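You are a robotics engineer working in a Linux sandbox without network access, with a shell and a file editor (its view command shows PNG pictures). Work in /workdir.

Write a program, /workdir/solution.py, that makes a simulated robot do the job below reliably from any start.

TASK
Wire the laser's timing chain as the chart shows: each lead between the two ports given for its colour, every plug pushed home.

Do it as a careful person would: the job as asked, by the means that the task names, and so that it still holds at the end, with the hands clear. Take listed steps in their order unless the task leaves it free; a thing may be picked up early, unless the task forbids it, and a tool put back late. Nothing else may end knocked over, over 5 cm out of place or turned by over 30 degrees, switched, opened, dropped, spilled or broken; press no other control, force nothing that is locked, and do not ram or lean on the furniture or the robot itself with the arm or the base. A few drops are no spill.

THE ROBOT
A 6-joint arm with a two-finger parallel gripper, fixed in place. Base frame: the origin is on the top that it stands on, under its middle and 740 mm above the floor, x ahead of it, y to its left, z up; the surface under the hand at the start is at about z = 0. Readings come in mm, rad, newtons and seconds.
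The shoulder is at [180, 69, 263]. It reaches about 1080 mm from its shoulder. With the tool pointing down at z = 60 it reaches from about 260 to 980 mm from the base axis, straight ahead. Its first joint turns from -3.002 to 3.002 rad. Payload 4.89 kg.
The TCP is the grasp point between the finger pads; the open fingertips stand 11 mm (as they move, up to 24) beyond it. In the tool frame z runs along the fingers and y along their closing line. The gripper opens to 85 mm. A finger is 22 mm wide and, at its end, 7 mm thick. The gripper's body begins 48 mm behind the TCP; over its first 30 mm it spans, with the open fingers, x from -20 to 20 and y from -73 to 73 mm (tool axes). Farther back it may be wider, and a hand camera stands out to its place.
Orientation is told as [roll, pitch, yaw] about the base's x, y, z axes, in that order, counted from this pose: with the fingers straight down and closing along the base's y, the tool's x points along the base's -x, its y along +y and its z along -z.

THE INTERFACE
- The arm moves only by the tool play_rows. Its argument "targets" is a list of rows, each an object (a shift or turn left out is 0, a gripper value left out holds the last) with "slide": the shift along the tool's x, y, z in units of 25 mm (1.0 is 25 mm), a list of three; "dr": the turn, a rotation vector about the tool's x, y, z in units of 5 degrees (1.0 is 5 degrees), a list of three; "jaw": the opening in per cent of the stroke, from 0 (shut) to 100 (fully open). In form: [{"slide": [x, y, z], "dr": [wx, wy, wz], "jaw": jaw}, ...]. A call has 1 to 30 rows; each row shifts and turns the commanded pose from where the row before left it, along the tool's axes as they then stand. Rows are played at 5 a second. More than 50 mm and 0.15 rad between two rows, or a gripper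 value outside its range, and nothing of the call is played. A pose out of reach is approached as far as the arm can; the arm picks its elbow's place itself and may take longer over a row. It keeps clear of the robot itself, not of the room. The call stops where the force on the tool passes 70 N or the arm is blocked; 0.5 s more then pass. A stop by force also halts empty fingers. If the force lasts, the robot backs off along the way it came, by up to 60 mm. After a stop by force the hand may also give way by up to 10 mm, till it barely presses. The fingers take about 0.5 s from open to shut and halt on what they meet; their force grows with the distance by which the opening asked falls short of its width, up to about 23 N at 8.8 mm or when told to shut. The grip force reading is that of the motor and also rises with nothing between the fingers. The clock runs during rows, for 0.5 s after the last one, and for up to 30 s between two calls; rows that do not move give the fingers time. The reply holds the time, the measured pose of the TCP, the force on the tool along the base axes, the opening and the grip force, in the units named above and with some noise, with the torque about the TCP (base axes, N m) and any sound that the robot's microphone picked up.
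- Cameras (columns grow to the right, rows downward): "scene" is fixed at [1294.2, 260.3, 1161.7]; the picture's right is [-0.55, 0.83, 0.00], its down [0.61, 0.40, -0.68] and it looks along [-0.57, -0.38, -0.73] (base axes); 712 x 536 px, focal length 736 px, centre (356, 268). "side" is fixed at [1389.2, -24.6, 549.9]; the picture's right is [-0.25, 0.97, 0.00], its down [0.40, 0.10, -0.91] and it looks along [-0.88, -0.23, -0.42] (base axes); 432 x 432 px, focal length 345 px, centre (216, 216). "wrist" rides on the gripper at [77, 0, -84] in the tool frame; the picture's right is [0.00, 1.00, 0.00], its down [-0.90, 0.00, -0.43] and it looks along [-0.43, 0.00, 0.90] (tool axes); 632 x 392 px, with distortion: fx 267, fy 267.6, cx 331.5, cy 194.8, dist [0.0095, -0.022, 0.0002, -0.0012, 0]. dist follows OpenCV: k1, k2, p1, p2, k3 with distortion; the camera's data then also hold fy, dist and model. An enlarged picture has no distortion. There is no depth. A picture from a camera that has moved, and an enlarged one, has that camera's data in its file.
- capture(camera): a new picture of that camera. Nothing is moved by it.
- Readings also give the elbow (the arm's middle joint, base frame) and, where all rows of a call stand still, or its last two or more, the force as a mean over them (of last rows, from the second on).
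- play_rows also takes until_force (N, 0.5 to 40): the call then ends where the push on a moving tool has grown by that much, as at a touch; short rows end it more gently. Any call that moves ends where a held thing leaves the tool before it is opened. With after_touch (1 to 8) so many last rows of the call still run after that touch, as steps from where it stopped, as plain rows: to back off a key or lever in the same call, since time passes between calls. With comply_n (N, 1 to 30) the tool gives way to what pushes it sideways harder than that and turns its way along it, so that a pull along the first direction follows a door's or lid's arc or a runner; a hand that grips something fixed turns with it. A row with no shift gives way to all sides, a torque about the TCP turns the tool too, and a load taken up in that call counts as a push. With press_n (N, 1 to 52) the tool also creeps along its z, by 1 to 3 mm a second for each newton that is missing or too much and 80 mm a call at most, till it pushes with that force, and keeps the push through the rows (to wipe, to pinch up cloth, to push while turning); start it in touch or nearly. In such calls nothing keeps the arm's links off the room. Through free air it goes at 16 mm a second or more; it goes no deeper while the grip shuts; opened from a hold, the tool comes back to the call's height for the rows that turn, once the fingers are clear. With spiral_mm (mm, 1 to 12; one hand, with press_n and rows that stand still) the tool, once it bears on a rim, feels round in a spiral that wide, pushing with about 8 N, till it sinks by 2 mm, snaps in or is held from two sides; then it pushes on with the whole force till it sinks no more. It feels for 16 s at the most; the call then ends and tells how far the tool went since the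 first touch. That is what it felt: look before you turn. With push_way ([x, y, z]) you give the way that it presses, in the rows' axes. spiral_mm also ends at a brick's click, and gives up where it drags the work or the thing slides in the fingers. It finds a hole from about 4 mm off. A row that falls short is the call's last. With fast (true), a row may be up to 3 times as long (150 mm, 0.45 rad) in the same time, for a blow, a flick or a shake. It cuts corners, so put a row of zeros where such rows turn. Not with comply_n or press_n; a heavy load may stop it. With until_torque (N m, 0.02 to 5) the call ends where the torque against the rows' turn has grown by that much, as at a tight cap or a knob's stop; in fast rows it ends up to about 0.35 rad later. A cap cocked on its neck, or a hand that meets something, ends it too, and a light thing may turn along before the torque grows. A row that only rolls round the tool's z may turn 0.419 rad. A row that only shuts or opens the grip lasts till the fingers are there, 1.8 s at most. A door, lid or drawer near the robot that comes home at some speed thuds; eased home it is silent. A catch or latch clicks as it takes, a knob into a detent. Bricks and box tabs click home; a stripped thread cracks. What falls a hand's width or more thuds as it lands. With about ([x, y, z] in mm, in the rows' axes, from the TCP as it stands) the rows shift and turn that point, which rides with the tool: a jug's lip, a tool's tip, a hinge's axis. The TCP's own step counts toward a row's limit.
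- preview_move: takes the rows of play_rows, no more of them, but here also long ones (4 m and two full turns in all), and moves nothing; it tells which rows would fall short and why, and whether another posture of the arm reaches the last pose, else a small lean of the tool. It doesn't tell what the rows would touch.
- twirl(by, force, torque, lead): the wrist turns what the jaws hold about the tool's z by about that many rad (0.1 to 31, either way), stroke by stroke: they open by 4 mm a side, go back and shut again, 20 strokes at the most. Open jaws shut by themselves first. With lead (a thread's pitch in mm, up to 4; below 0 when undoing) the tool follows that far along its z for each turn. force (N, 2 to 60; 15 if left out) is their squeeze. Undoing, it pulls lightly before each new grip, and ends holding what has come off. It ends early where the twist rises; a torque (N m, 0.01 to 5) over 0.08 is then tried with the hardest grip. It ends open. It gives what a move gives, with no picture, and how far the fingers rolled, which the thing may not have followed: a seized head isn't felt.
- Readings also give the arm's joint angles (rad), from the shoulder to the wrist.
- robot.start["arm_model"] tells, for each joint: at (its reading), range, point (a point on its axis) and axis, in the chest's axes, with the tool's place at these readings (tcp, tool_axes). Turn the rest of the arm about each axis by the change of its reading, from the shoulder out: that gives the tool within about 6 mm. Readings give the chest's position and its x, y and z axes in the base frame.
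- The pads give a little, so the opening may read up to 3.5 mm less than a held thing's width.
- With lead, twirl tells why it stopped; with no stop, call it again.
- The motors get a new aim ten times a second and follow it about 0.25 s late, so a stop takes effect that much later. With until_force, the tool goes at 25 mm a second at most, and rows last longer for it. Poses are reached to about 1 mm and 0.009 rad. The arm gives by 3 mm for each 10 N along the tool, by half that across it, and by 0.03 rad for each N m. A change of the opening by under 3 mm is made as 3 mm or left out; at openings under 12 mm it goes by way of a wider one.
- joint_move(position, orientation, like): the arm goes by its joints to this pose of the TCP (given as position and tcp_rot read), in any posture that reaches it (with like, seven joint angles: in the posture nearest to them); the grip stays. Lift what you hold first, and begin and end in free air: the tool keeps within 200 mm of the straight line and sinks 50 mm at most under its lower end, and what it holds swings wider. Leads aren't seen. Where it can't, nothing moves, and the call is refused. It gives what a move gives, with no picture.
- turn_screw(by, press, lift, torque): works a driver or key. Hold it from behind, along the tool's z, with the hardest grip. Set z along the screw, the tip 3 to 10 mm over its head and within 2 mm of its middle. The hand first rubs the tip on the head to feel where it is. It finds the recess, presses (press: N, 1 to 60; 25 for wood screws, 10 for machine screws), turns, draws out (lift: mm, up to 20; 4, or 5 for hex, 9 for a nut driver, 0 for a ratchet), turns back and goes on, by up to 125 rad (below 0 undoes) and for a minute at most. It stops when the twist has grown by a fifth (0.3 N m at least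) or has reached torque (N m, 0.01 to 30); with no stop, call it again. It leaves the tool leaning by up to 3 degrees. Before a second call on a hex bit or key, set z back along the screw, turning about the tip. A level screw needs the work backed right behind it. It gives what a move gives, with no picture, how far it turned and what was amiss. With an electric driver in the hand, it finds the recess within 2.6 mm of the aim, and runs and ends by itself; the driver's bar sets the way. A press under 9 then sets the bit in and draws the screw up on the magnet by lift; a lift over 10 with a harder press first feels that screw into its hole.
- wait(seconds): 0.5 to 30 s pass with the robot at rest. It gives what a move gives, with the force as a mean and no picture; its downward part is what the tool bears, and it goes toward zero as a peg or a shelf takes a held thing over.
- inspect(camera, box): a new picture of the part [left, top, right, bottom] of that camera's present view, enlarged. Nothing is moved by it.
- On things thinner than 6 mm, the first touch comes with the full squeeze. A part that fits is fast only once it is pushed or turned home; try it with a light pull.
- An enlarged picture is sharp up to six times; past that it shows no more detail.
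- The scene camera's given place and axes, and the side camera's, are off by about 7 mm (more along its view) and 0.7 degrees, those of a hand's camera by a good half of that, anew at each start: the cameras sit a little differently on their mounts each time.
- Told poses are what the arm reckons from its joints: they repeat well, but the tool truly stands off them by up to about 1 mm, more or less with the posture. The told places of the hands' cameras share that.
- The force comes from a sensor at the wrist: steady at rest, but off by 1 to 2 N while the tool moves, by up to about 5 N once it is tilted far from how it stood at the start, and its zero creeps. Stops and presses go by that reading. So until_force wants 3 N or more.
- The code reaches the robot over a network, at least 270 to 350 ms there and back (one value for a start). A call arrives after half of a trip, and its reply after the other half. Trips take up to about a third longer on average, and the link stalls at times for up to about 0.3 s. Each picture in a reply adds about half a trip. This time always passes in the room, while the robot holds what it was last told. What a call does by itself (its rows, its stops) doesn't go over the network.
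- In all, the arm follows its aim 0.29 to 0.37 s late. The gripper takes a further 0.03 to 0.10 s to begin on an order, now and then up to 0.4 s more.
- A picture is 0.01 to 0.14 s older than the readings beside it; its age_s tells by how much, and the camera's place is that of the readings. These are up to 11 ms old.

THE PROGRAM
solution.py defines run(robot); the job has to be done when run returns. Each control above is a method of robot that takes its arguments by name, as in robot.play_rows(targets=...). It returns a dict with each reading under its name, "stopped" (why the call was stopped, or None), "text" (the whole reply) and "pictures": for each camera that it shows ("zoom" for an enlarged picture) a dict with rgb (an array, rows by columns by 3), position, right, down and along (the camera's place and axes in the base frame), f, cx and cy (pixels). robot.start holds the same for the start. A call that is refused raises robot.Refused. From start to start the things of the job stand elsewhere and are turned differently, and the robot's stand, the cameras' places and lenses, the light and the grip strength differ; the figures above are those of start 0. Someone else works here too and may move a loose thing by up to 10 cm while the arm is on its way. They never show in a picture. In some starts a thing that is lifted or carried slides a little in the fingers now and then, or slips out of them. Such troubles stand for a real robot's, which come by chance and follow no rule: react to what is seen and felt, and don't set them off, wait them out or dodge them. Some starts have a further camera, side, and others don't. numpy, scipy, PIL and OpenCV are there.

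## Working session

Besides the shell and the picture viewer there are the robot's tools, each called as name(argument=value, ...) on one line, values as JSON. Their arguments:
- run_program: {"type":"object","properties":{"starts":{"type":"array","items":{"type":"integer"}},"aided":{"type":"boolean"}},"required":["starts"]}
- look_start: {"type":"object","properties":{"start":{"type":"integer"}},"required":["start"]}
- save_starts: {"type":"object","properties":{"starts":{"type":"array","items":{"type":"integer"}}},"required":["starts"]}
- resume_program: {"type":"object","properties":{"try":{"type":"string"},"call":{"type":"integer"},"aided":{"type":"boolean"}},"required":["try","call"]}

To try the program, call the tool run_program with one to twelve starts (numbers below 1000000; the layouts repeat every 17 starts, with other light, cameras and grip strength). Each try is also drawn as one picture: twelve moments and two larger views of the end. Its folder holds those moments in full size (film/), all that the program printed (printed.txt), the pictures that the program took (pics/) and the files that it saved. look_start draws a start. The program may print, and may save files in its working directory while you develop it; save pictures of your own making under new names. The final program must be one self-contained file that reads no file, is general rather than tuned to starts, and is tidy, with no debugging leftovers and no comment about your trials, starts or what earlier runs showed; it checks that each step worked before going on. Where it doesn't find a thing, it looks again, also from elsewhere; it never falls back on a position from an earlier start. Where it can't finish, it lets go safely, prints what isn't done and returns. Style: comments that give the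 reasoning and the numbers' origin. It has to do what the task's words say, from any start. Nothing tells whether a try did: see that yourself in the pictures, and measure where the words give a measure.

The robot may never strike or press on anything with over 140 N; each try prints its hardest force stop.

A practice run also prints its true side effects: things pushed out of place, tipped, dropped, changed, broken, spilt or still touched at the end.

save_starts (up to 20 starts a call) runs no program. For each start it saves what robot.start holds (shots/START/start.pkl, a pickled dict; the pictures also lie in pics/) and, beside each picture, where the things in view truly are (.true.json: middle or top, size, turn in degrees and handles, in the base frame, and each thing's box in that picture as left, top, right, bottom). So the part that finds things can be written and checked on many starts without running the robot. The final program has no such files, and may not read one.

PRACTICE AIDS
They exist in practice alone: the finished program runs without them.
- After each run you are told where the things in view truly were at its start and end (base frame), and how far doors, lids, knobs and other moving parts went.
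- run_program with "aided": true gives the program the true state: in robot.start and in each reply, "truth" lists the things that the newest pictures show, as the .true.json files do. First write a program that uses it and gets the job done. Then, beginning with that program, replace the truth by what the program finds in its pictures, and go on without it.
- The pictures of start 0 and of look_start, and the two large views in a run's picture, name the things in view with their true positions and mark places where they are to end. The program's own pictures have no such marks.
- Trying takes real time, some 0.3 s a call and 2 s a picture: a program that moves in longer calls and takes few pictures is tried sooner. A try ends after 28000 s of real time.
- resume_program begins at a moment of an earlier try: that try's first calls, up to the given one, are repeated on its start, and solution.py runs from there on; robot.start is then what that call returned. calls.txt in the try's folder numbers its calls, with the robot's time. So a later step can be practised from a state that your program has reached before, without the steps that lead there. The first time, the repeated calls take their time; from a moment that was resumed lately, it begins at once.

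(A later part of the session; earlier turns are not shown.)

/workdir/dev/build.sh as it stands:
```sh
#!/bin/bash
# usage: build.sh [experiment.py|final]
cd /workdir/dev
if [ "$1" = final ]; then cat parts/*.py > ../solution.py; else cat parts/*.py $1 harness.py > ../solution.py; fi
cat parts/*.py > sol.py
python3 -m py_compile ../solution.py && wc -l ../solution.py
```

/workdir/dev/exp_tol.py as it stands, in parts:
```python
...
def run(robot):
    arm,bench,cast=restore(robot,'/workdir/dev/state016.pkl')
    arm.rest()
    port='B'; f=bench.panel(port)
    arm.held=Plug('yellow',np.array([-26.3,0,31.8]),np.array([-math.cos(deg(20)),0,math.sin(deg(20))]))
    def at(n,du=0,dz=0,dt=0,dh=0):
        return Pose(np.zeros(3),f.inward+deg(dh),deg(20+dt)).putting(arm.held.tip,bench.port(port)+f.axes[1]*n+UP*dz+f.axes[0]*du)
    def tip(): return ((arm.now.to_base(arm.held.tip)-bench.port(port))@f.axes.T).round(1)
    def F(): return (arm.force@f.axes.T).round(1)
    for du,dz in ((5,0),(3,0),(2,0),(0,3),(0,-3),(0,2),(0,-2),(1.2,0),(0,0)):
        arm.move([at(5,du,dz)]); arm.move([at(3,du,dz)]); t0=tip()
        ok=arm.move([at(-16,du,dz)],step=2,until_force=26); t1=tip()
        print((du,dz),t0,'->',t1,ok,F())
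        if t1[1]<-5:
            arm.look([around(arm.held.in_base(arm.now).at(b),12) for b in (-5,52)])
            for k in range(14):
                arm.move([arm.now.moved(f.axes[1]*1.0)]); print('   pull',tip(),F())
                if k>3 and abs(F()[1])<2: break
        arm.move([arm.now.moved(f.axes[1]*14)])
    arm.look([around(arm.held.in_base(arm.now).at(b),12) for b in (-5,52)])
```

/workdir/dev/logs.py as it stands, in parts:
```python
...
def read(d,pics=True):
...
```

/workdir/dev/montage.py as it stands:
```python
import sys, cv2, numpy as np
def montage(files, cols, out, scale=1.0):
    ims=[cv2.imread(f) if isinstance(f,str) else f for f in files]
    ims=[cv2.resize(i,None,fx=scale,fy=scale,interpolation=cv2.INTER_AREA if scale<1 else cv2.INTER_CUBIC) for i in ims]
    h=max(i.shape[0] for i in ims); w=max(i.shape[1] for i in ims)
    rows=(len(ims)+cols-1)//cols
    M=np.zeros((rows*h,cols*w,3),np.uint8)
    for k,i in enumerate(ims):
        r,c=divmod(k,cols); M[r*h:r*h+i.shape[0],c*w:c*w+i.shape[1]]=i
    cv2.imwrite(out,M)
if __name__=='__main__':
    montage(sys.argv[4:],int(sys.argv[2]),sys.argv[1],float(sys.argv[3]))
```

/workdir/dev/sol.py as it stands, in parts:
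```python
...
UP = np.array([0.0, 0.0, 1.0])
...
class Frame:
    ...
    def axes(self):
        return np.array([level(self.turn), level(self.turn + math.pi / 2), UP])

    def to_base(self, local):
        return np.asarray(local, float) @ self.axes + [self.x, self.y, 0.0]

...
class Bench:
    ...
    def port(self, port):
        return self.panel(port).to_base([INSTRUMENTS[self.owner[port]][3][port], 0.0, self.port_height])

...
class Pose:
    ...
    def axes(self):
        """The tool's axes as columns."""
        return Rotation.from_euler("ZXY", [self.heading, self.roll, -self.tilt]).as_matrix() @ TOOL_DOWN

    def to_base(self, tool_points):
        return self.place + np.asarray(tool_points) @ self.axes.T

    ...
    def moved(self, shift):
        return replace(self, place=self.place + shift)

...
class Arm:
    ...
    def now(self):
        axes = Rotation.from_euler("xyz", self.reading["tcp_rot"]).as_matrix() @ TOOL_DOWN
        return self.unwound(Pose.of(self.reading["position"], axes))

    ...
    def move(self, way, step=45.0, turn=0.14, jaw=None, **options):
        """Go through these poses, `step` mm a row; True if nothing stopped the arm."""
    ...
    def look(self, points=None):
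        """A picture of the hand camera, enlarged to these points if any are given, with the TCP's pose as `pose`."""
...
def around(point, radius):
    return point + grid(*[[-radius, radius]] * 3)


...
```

View /workdir/dev/m1.png

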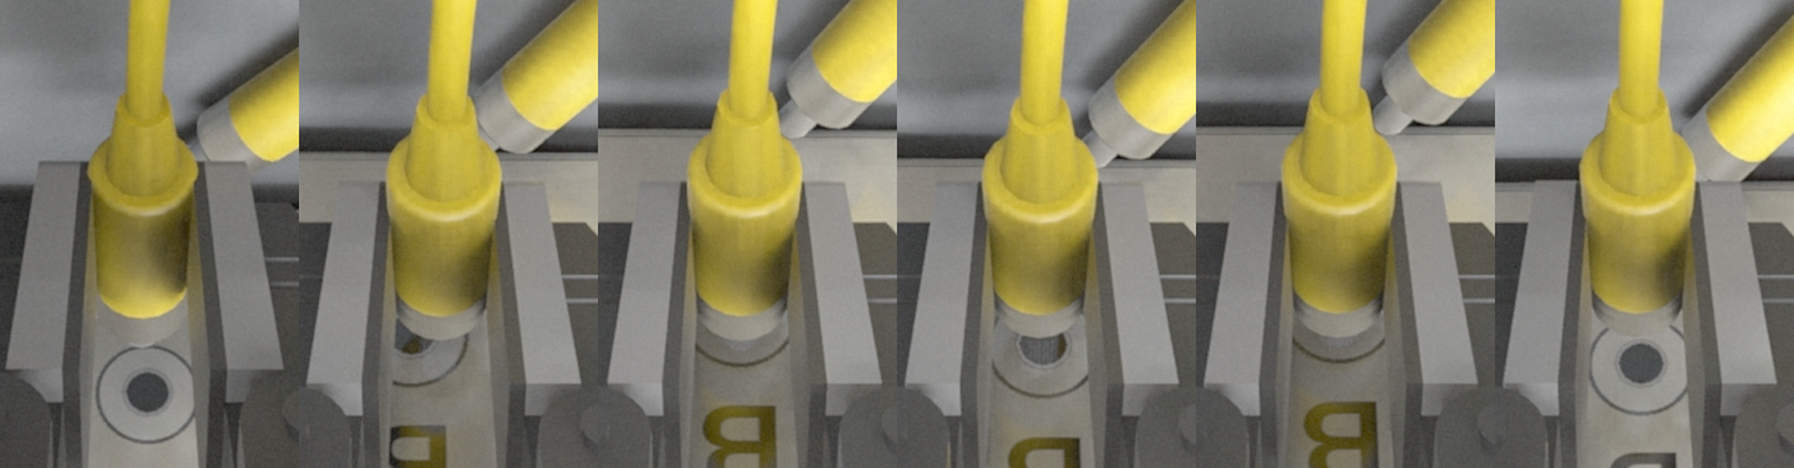

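```bash
cd /workdir/dev; python3 - <<'EOF'
s=open('exp_tol.py').read()
a=s.index('    for du,dz in')
s=s[:a]+'''    def pic(): arm.look([around(arm.now.to_base([-10,0,25.]),28)])
    def truth():
        r=robot.capture(camera='wrist')
        return [np.round((np.array(t['centre'])-bench.port(port))@f.axes.T,1) for t in r['truth'] if t['name']=='yellow plug' and t['centre'][2]>25]
    arm.move([at(5,.8,0)]); arm.move([at(3,.8,0)]); pic(); print(truth())
    for k in range(26):
        arm.reading=robot.play_rows(targets=[{'slide':(arm.held.axis/25).tolist()}]+[{}]*2); print(k,tip(),F(),arm.reading.get('sound',''),end=';')
        if k%4==3: pic(); print(truth())
        if F()[1]>36: break
    pic(); print(truth())
    for k in range(16):
        arm.reading=robot.play_rows(targets=[{'slide':(-2*arm.held.axis/25).tolist()}]+[{}]*2); print(k,tip()[1],F()[1],end=';')
    pic(); print(truth())
'''
open('exp_tol2.py','w').write(s)
EOF
./build.sh exp_tol2.py
```

```text
951 ../solution.py
```

resume_program(try="016_start0", call=69, aided=true)

```text
start 0: the program ran to its end; ended at 162 s after 63 calls; force stops 0; side effects: tc yellow a is still touched; picture: runs/018_start0/film.png
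truly, at the start (base frame, mm): green lead middle [746.0, -208.0, 3.0]; green plug middle [610.0, -123.0, 6.0], turned 63.0 degrees; green plug middle [592.0, -162.0, 6.0], turned 65.0 degrees; white lead middle [364.0, -169.0, 3.0]; white plug middle [476.0, -55.0, 7.0], turned -65.0 degrees; white plug middle [502.0, -89.0, 7.0], turned -130.0 degrees; red lead middle [726.0, -263.0, 3.0]; red plug middle [571.0, -246.0, 6.0], turned -93.0 degrees; red plug middle [564.0, -275.0, 6.0], turned -90.0 degrees; orange lead middle [276.0, -120.0, 4.0]; orange plug middle [424.0, -187.0, 7.0], turned 25.0 degrees; orange plug middle [396.0, -225.0, 7.0], turned -118.0 degrees; yellow lead middle [782.0, -323.0, 3.0]; yellow plug middle [622.0, -331.0, 7.0], turned 93.0 degrees; yellow plug middle [630.0, -373.0, 7.0], turned 59.0 degrees; blue lead middle [194.0, -388.0, 3.0]
truly, at the end (base frame, mm): green lead middle [742.0, -209.0, 3.0]; green plug middle [610.0, -121.0, 7.0], turned 67.0 degrees; green plug middle [590.0, -158.0, 7.0], turned 63.0 degrees; white lead middle [364.0, -169.0, 3.0]; white plug middle [476.0, -55.0, 7.0], turned -65.0 degrees; white plug middle [502.0, -89.0, 7.0], turned -130.0 degrees; red lead middle [718.0, -271.0, 3.0]; red plug middle [557.0, -268.0, 6.0], turned -89.0 degrees; red plug middle [562.0, -282.0, 6.0], turned -94.0 degrees; orange lead middle [276.0, -120.0, 4.0]; orange plug middle [424.0, -187.0, 7.0], turned 25.0 degrees; orange plug middle [396.0, -225.0, 7.0], turned -118.0 degrees; yellow lead middle [655.0, -279.0, 12.0]; yellow plug middle [590.0, -414.0, 42.0], turned -60.0 degrees; yellow plug middle [614.0, -433.0, 7.0], turned -33.0 degrees; blue lead middle [194.0, -388.0, 3.0]
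[array([ 0.8, 28.6, -0.6])]
0 [0.5 1.6 0.3] [ 1.1  1.2 -1.5] ;1 [0.8 1.1 0.4] [ 0.7  2.5 -0.8] ;2 [0.9 0.4 0.5] [ 1.7  3.7 -1.2] ;3 [ 0.6 -0.3  0.4] [ 1.8  4.9 -1.4] ;[array([ 0.8, 25.6,  0.4])]
4 [ 0.5 -0.6  0.4] [ 1.7  5.5 -1.4] ;5 [ 0.9 -1.2  0.4] [ 0.3  6.9 -1.2] ;6 [ 0.9 -1.3  0.4] [-0.2  8.4 -0.8] ;7 [ 0.9 -2.6  0.2] [ 0.3  9.1 -0.7] ;[array([ 0.8, 22.6,  0.4])]
8 [ 0.9 -3.1  0.1] [ 0.1 10.8 -0.2] ;9 [ 0.9 -3.3  0.1] [ 0.2 11.7 -0.2] ;10 [ 1.1 -3.7 -0.4] [ 0.6 12.1 -1.1] ;11 [ 0.9 -4.1 -0.5] [ 1.7 14.7 -1. ] ;[array([ 0.8, 21.6, -0.6])]
12 [ 0.8 -4.3 -0.5] [ 2.1 15.2 -1. ] ;13 [ 0.7 -7.5 -0.4] [ 1.9 10.2 -1.9] ;14 [ 0.8 -8.1 -0.4] [ 2.5  9.4 -2.2] ;15 [ 0.8 -8.3 -0.3] [ 2.5 11.  -1.8] ;[array([ 0.9, 17.6,  0.4])]
16 [ 0.8 -8.3 -0.3] [ 0.8 13.8 -1. ] ;17 [ 0.9 -8.8 -0.2] [ 1.2 16.8 -0.6] ;18 [ 0.9 -9.2 -0.2] [ 1.1 17.1 -0.8] ;19 [  0.7 -10.5  -0.6] [ 1.3 17.7 -1.2] ;[array([ 0.9, 17.6,  0.4])]
20 [  0.7 -10.5  -0.6] [ 2.9 19.1 -0.6] ;21 [  0.8 -10.5  -0.7] [ 1.2 21.8 -0.2] ;22 [  0.9 -11.2  -1.2] [-0.8 22.6 -0.2] ;23 [  0.9 -12.1  -1.2] [ 1.2 22.9 -0.4] ;[array([ 0.9, 17.6,  0.4])]
24 [  0.8 -12.9  -1. ] [ 1.7 22.8 -2.2] ;25 [  0.9 -13.9  -1.1] [ 1.4 22.7 -2.6] ;[array([ 0.9, 17.6,  0.4])]
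0 -14.0 18.0;1 -14.0 11.5;2 -14.0 7.2;3 -14.0 1.0;4 -14.1 -4.7;5 -13.5 -8.5;6 -11.2 -8.4;7 -5.8 -2.1;8 -3.6 0.4;9 -2.0 0.1;10 0.2 -0.3;11 2.4 0.1;12 4.1 0.3;13 6.5 0.5;14 8.3 0.3;15 10.5 0.5;[array([ 0.8, 41.6,  2.4])]
real 57 s, cpu 1 s
```

```bash
cd /workdir/dev; tail -14 ../runs/016_start0/calls.txt | tr '\n' ';'; python3 - <<'EOF'
s=open('exp_tol.py').read()
a=s.index('    port=')
s=s[:a]+'''    def pic():
        r=robot.inspect(camera='scene',box=[110,220,430,461]); print(arm.now.place.round(),arm.force,[t['centre'] for t in r['truth'] if t['name']=='yellow plug'])
    pic()
    p=arm.now
    for z in (20,50,90,150,250,350,150,50,5):
        arm.move([p.moved(UP*z)],step=15); pic()
    for dy in (60,120,180,240,120):
        arm.move([p.moved(np.array([0,dy,15.]))],step=15); pic()
'''
open('exp_lift.py','w').write(s)
EOF
./build.sh exp_lift.py; python3 logs.py 016_start0 58 64 | cut -c1-150
```

```text
56 61.2 s preview_move;57 62.6 s play_rows;58 62.9 s inspect;59 64.3 s play_rows;60 66.9 s play_rows;61 68.2 s play_rows;62 69.5 s wait;63 69.8 s inspect;64 74.7 s play_rows;65 75.0 s inspect;66 75.7 s preview_move;67 78.6 s play_rows;68 83.1 s play_rows;69 83.4 s inspect;940 ../solution.py
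58 inspect {'camera': 'wrist', 'box': [243, 128, 431, 245]}
59 play_rows 1 {} t 64.3 [632.0, -329.3, 68.5] [0.004, -0.347, -2.949] F [1.0, -0.1, -0.6] w 24.1  {}
60 play_rows 1 {'until_force': 6} t 66.9 [631.7, -328.9, 28.3] [-0.007, -0.353, -2.944] F [1.3, 0.6, -0.1] w 24.1  {}
61 play_rows 1 {} t 68.2 [631.7, -329.0, 28.2] [-0.007, -0.353, -2.944] F [1.4, 0.4, 0.0] w 12.9  {}
62 wait 0 {'seconds': 0.5} t 69.5 [631.7, -329.0, 28.2] [-0.007, -0.353, -2.944] F [1.2, 0.4, 0.0] w 12.9  {}
63 inspect {'camera': 'wrist', 'box': [226, 177, 449, 315]}
```

resume_program(try="016_start0", call=62, aided=true)

```text
start 0: the program ran to its end; ended at 108 s after 30 calls; force stops 0; side effects: tc yellow a is still touched; picture: runs/019_start0/film.png
truly, at the start (base frame, mm): green lead middle [746.0, -208.0, 3.0]; green plug middle [610.0, -123.0, 6.0], turned 63.0 degrees; green plug middle [592.0, -162.0, 6.0], turned 65.0 degrees; white lead middle [364.0, -169.0, 3.0]; white plug middle [476.0, -55.0, 7.0], turned -65.0 degrees; white plug middle [502.0, -89.0, 7.0], turned -130.0 degrees; red lead middle [726.0, -263.0, 3.0]; red plug middle [571.0, -246.0, 6.0], turned -93.0 degrees; red plug middle [564.0, -275.0, 6.0], turned -90.0 degrees; orange lead middle [276.0, -120.0, 4.0]; orange plug middle [424.0, -187.0, 7.0], turned 25.0 degrees; orange plug middle [396.0, -225.0, 7.0], turned -118.0 degrees; yellow lead middle [782.0, -323.0, 3.0]; yellow plug middle [622.0, -331.0, 7.0], turned 93.0 degrees; yellow plug middle [630.0, -373.0, 7.0], turned 59.0 degrees; blue lead middle [194.0, -388.0, 3.0]
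truly, at the end (base frame, mm): green lead middle [752.0, -194.0, 3.0]; green plug middle [610.0, -123.0, 6.0], turned 63.0 degrees; green plug middle [600.0, -149.0, 7.0], turned 80.0 degrees; white lead middle [364.0, -169.0, 3.0]; white plug middle [476.0, -55.0, 7.0], turned -65.0 degrees; white plug middle [502.0, -89.0, 7.0], turned -130.0 degrees; red lead middle [723.0, -253.0, 3.0]; red plug middle [570.0, -234.0, 7.0], turned 107.0 degrees; red plug middle [562.0, -284.0, 7.0], turned -95.0 degrees; orange lead middle [276.0, -120.0, 4.0]; orange plug middle [424.0, -187.0, 7.0], turned 25.0 degrees; orange plug middle [396.0, -225.0, 7.0], turned -118.0 degrees; yellow lead middle [722.0, -276.0, 6.0]; yellow plug middle [621.0, -211.0, 22.0], turned -68.0 degrees; yellow plug middle [537.0, -385.0, 7.0], turned -64.0 degrees; blue lead middle [194.0, -388.0, 3.0]
[ 632. -329.   28.] [ 1.25  0.39 -0.06] [[621.0, -331.0, 7.0], [630.0, -373.0, 7.0]]
[ 632. -329.   48.] [ 1.   0.9 -1.3] [[621.0, -331.0, 27.0], [630.0, -373.0, 7.0]]
[ 633. -328.   78.] [ 0.6  0.2 -1. ] [[622.0, -330.0, 56.0], [630.0, -376.0, 7.0]]
[ 631. -328.  118.] [ 0.8  0.2 -1.1] [[621.0, -330.0, 97.0], [622.0, -386.0, 7.0]]
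[ 632. -329.  178.] [ 0.6  0.8 -1.1] [[621.0, -331.0, 157.0], [604.0, -384.0, 7.0]]
[ 631. -329.  278.] [ 1.5  0.7 -0.8] [[621.0, -330.0, 257.0], [580.0, -389.0, 7.0]]
[ 632. -329.  378.] [ 1.   0.9 -1.4] [[621.0, -330.0, 356.0], [545.0, -386.0, 7.0]]
[ 632. -330.  178.] [ 0.6  0.6 -0.8] [[622.0, -331.0, 157.0], [537.0, -386.0, 7.0]]
[ 631. -329.   78.] [ 0.9  0.3 -0.3] [[621.0, -331.0, 57.0], [537.0, -386.0, 7.0]]
[ 632. -328.   33.] [ 0.2  0.2 -0.1] [[622.0, -330.0, 11.0], [537.0, -386.0, 7.0]]
[ 632. -269.   43.] [ 0.8  0.  -1. ] [[621.0, -270.0, 21.0], [537.0, -386.0, 7.0]]
[ 632. -209.   43.] [ 0.6  0.3 -0.4] [[621.0, -211.0, 22.0], [537.0, -386.0, 7.0]]
[ 631. -148.   43.] [ 0.4  1.  -0.6] [[621.0, -150.0, 22.0], [537.0, -386.0, 7.0]]
[632. -89.  43.] [ 1.1  0.  -0.9] [[622.0, -91.0, 22.0], [537.0, -386.0, 7.0]]
[ 632. -210.   43.] [ 0.9  0.7 -0.6] [[621.0, -211.0, 22.0], [537.0, -385.0, 7.0]]
real 34 s, cpu 1 s
```

```bash
cd /workdir; python3 dev/montage.py dev/m1.png 5 0.54 $(ls runs/019_start0/pics/*zoom.png | tail -15)
```

```text
(no output)
```

View /workdir/dev/m1.png

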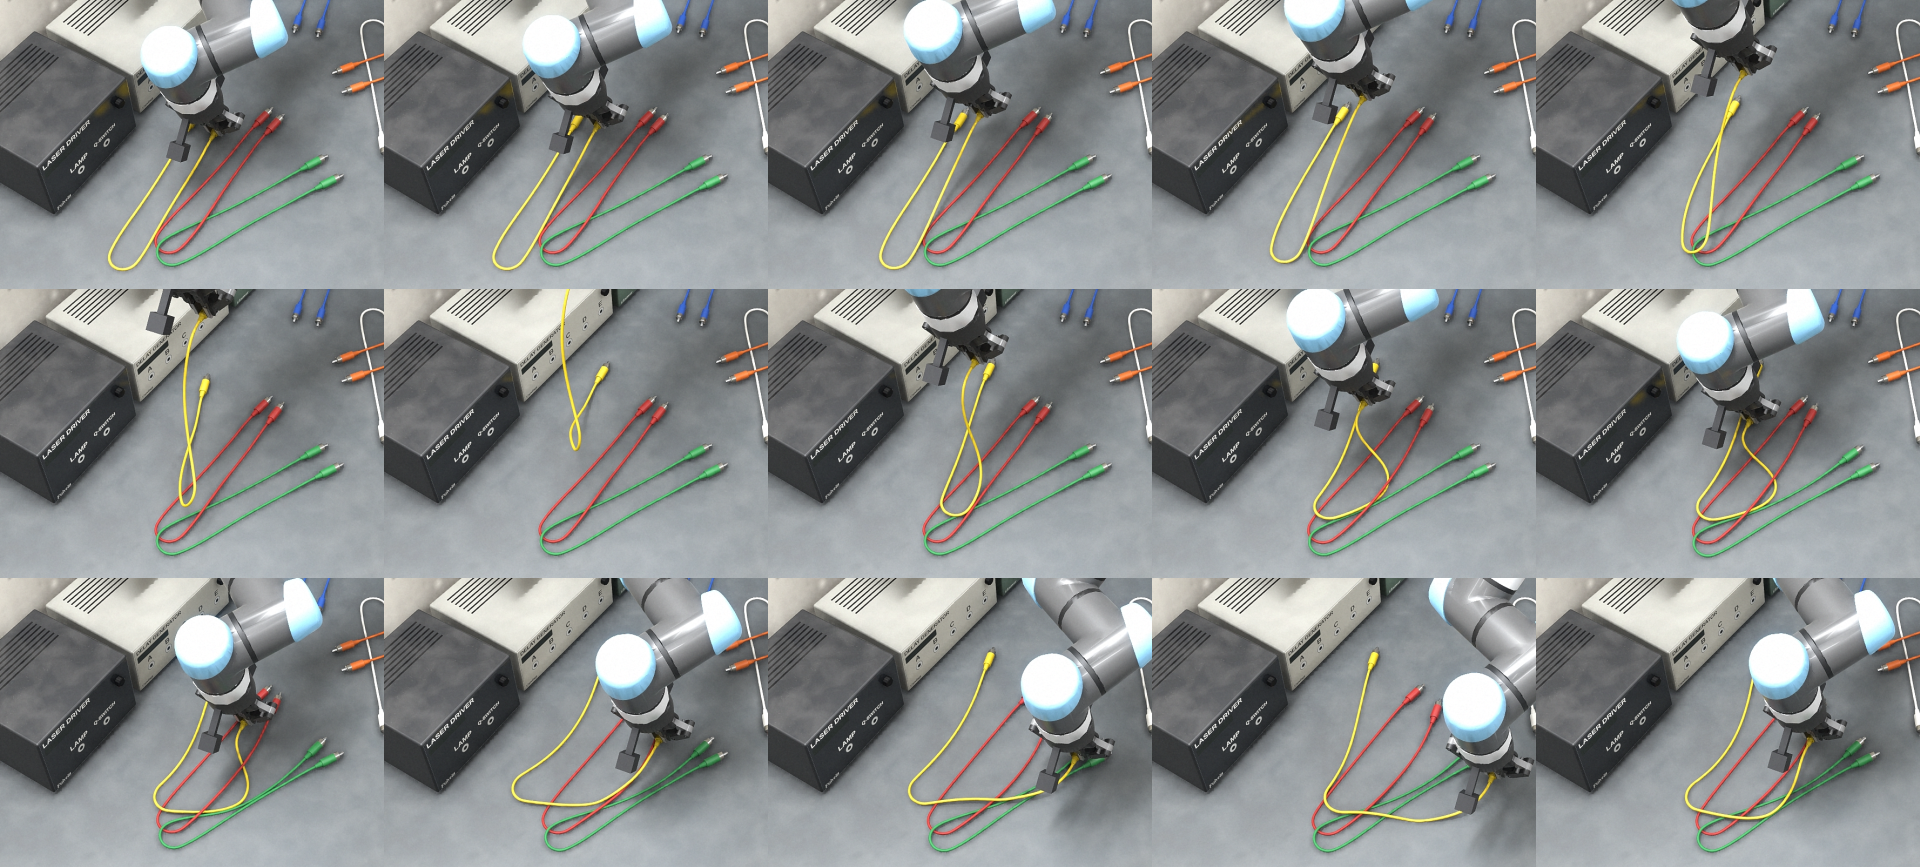

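```bash
cd /workdir/dev; cat exp_scan.py | head -50
```

```text
def run(robot):
    import re, pickle
    arm=Arm(robot)
    arm.grip(13)
    arm.move([Pose(np.array([400,-350,330.]),deg(-90),0)])
    G=np.array([0,0,20.])
    out={}
    sites={'L1':((100,-405),0),'L8':((101,-386),-3),'L11':((48,-431),-1),'L2':((51,-355),0),'L4':((-145,-286),-45),'L7':((96.5,-260.7),-11.4),'L7b':((150.4,-271.6),-11.4)}
    shown=0
    for name,(xy,turn) in sites.items():
      f=Frame(*xy,deg(turn))
      for flip in (0,1):
        if flip and name not in ('L2','L7','L4'): continue
        print(name,'flip',flip,' rolls 0 5 10 15 20 30 40 50 60 70 78')
        for tilt in (0,6,10,14,18,22,28)+((36,44) if flip else ()):
            line=[]
            for roll in (0,5,10,15,20,30,40,50,60,70,78):
                P=Pose(np.zeros(3),f.inward,deg(tilt),deg(-roll)) if not flip else Pose(np.zeros(3),f.inward+math.pi,deg(-tilt),deg(roll))
                at=lambda u,n,z: arm.unwound(P.putting(G,f.to_base([u,n,z])))
                way=[at(260,-90,150),at(0,-60,40),at(0,0,40)]
                steps=arm._steps(arm.aim,way[:1],1000,0.8)+way[1:]
                k=len(steps)
                steps+=[at(0,3*(i+1),40) for i in range(30-k)]
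                try: rep=robot.preview_move(targets=arm._rows(arm.aim,steps))
                except robot.Refused as e: line.append(' R'); continue
                t=rep['text']
                if shown<3 and 'short' in t: print(t); shown+=1
                rows=re.search(r'rows? ([\d, ]+)\(',t)
                first=int(rows.group(1).split(',')[0]) if rows else 99
                out[name,flip,tilt,roll]=(k,t)
                line.append('%4d'%((first-1-k)*3 if first<99 else 99))
            print('%3d'%tilt,''.join(line))
    pickle.dump(out,open('scan.pkl','wb'))
```

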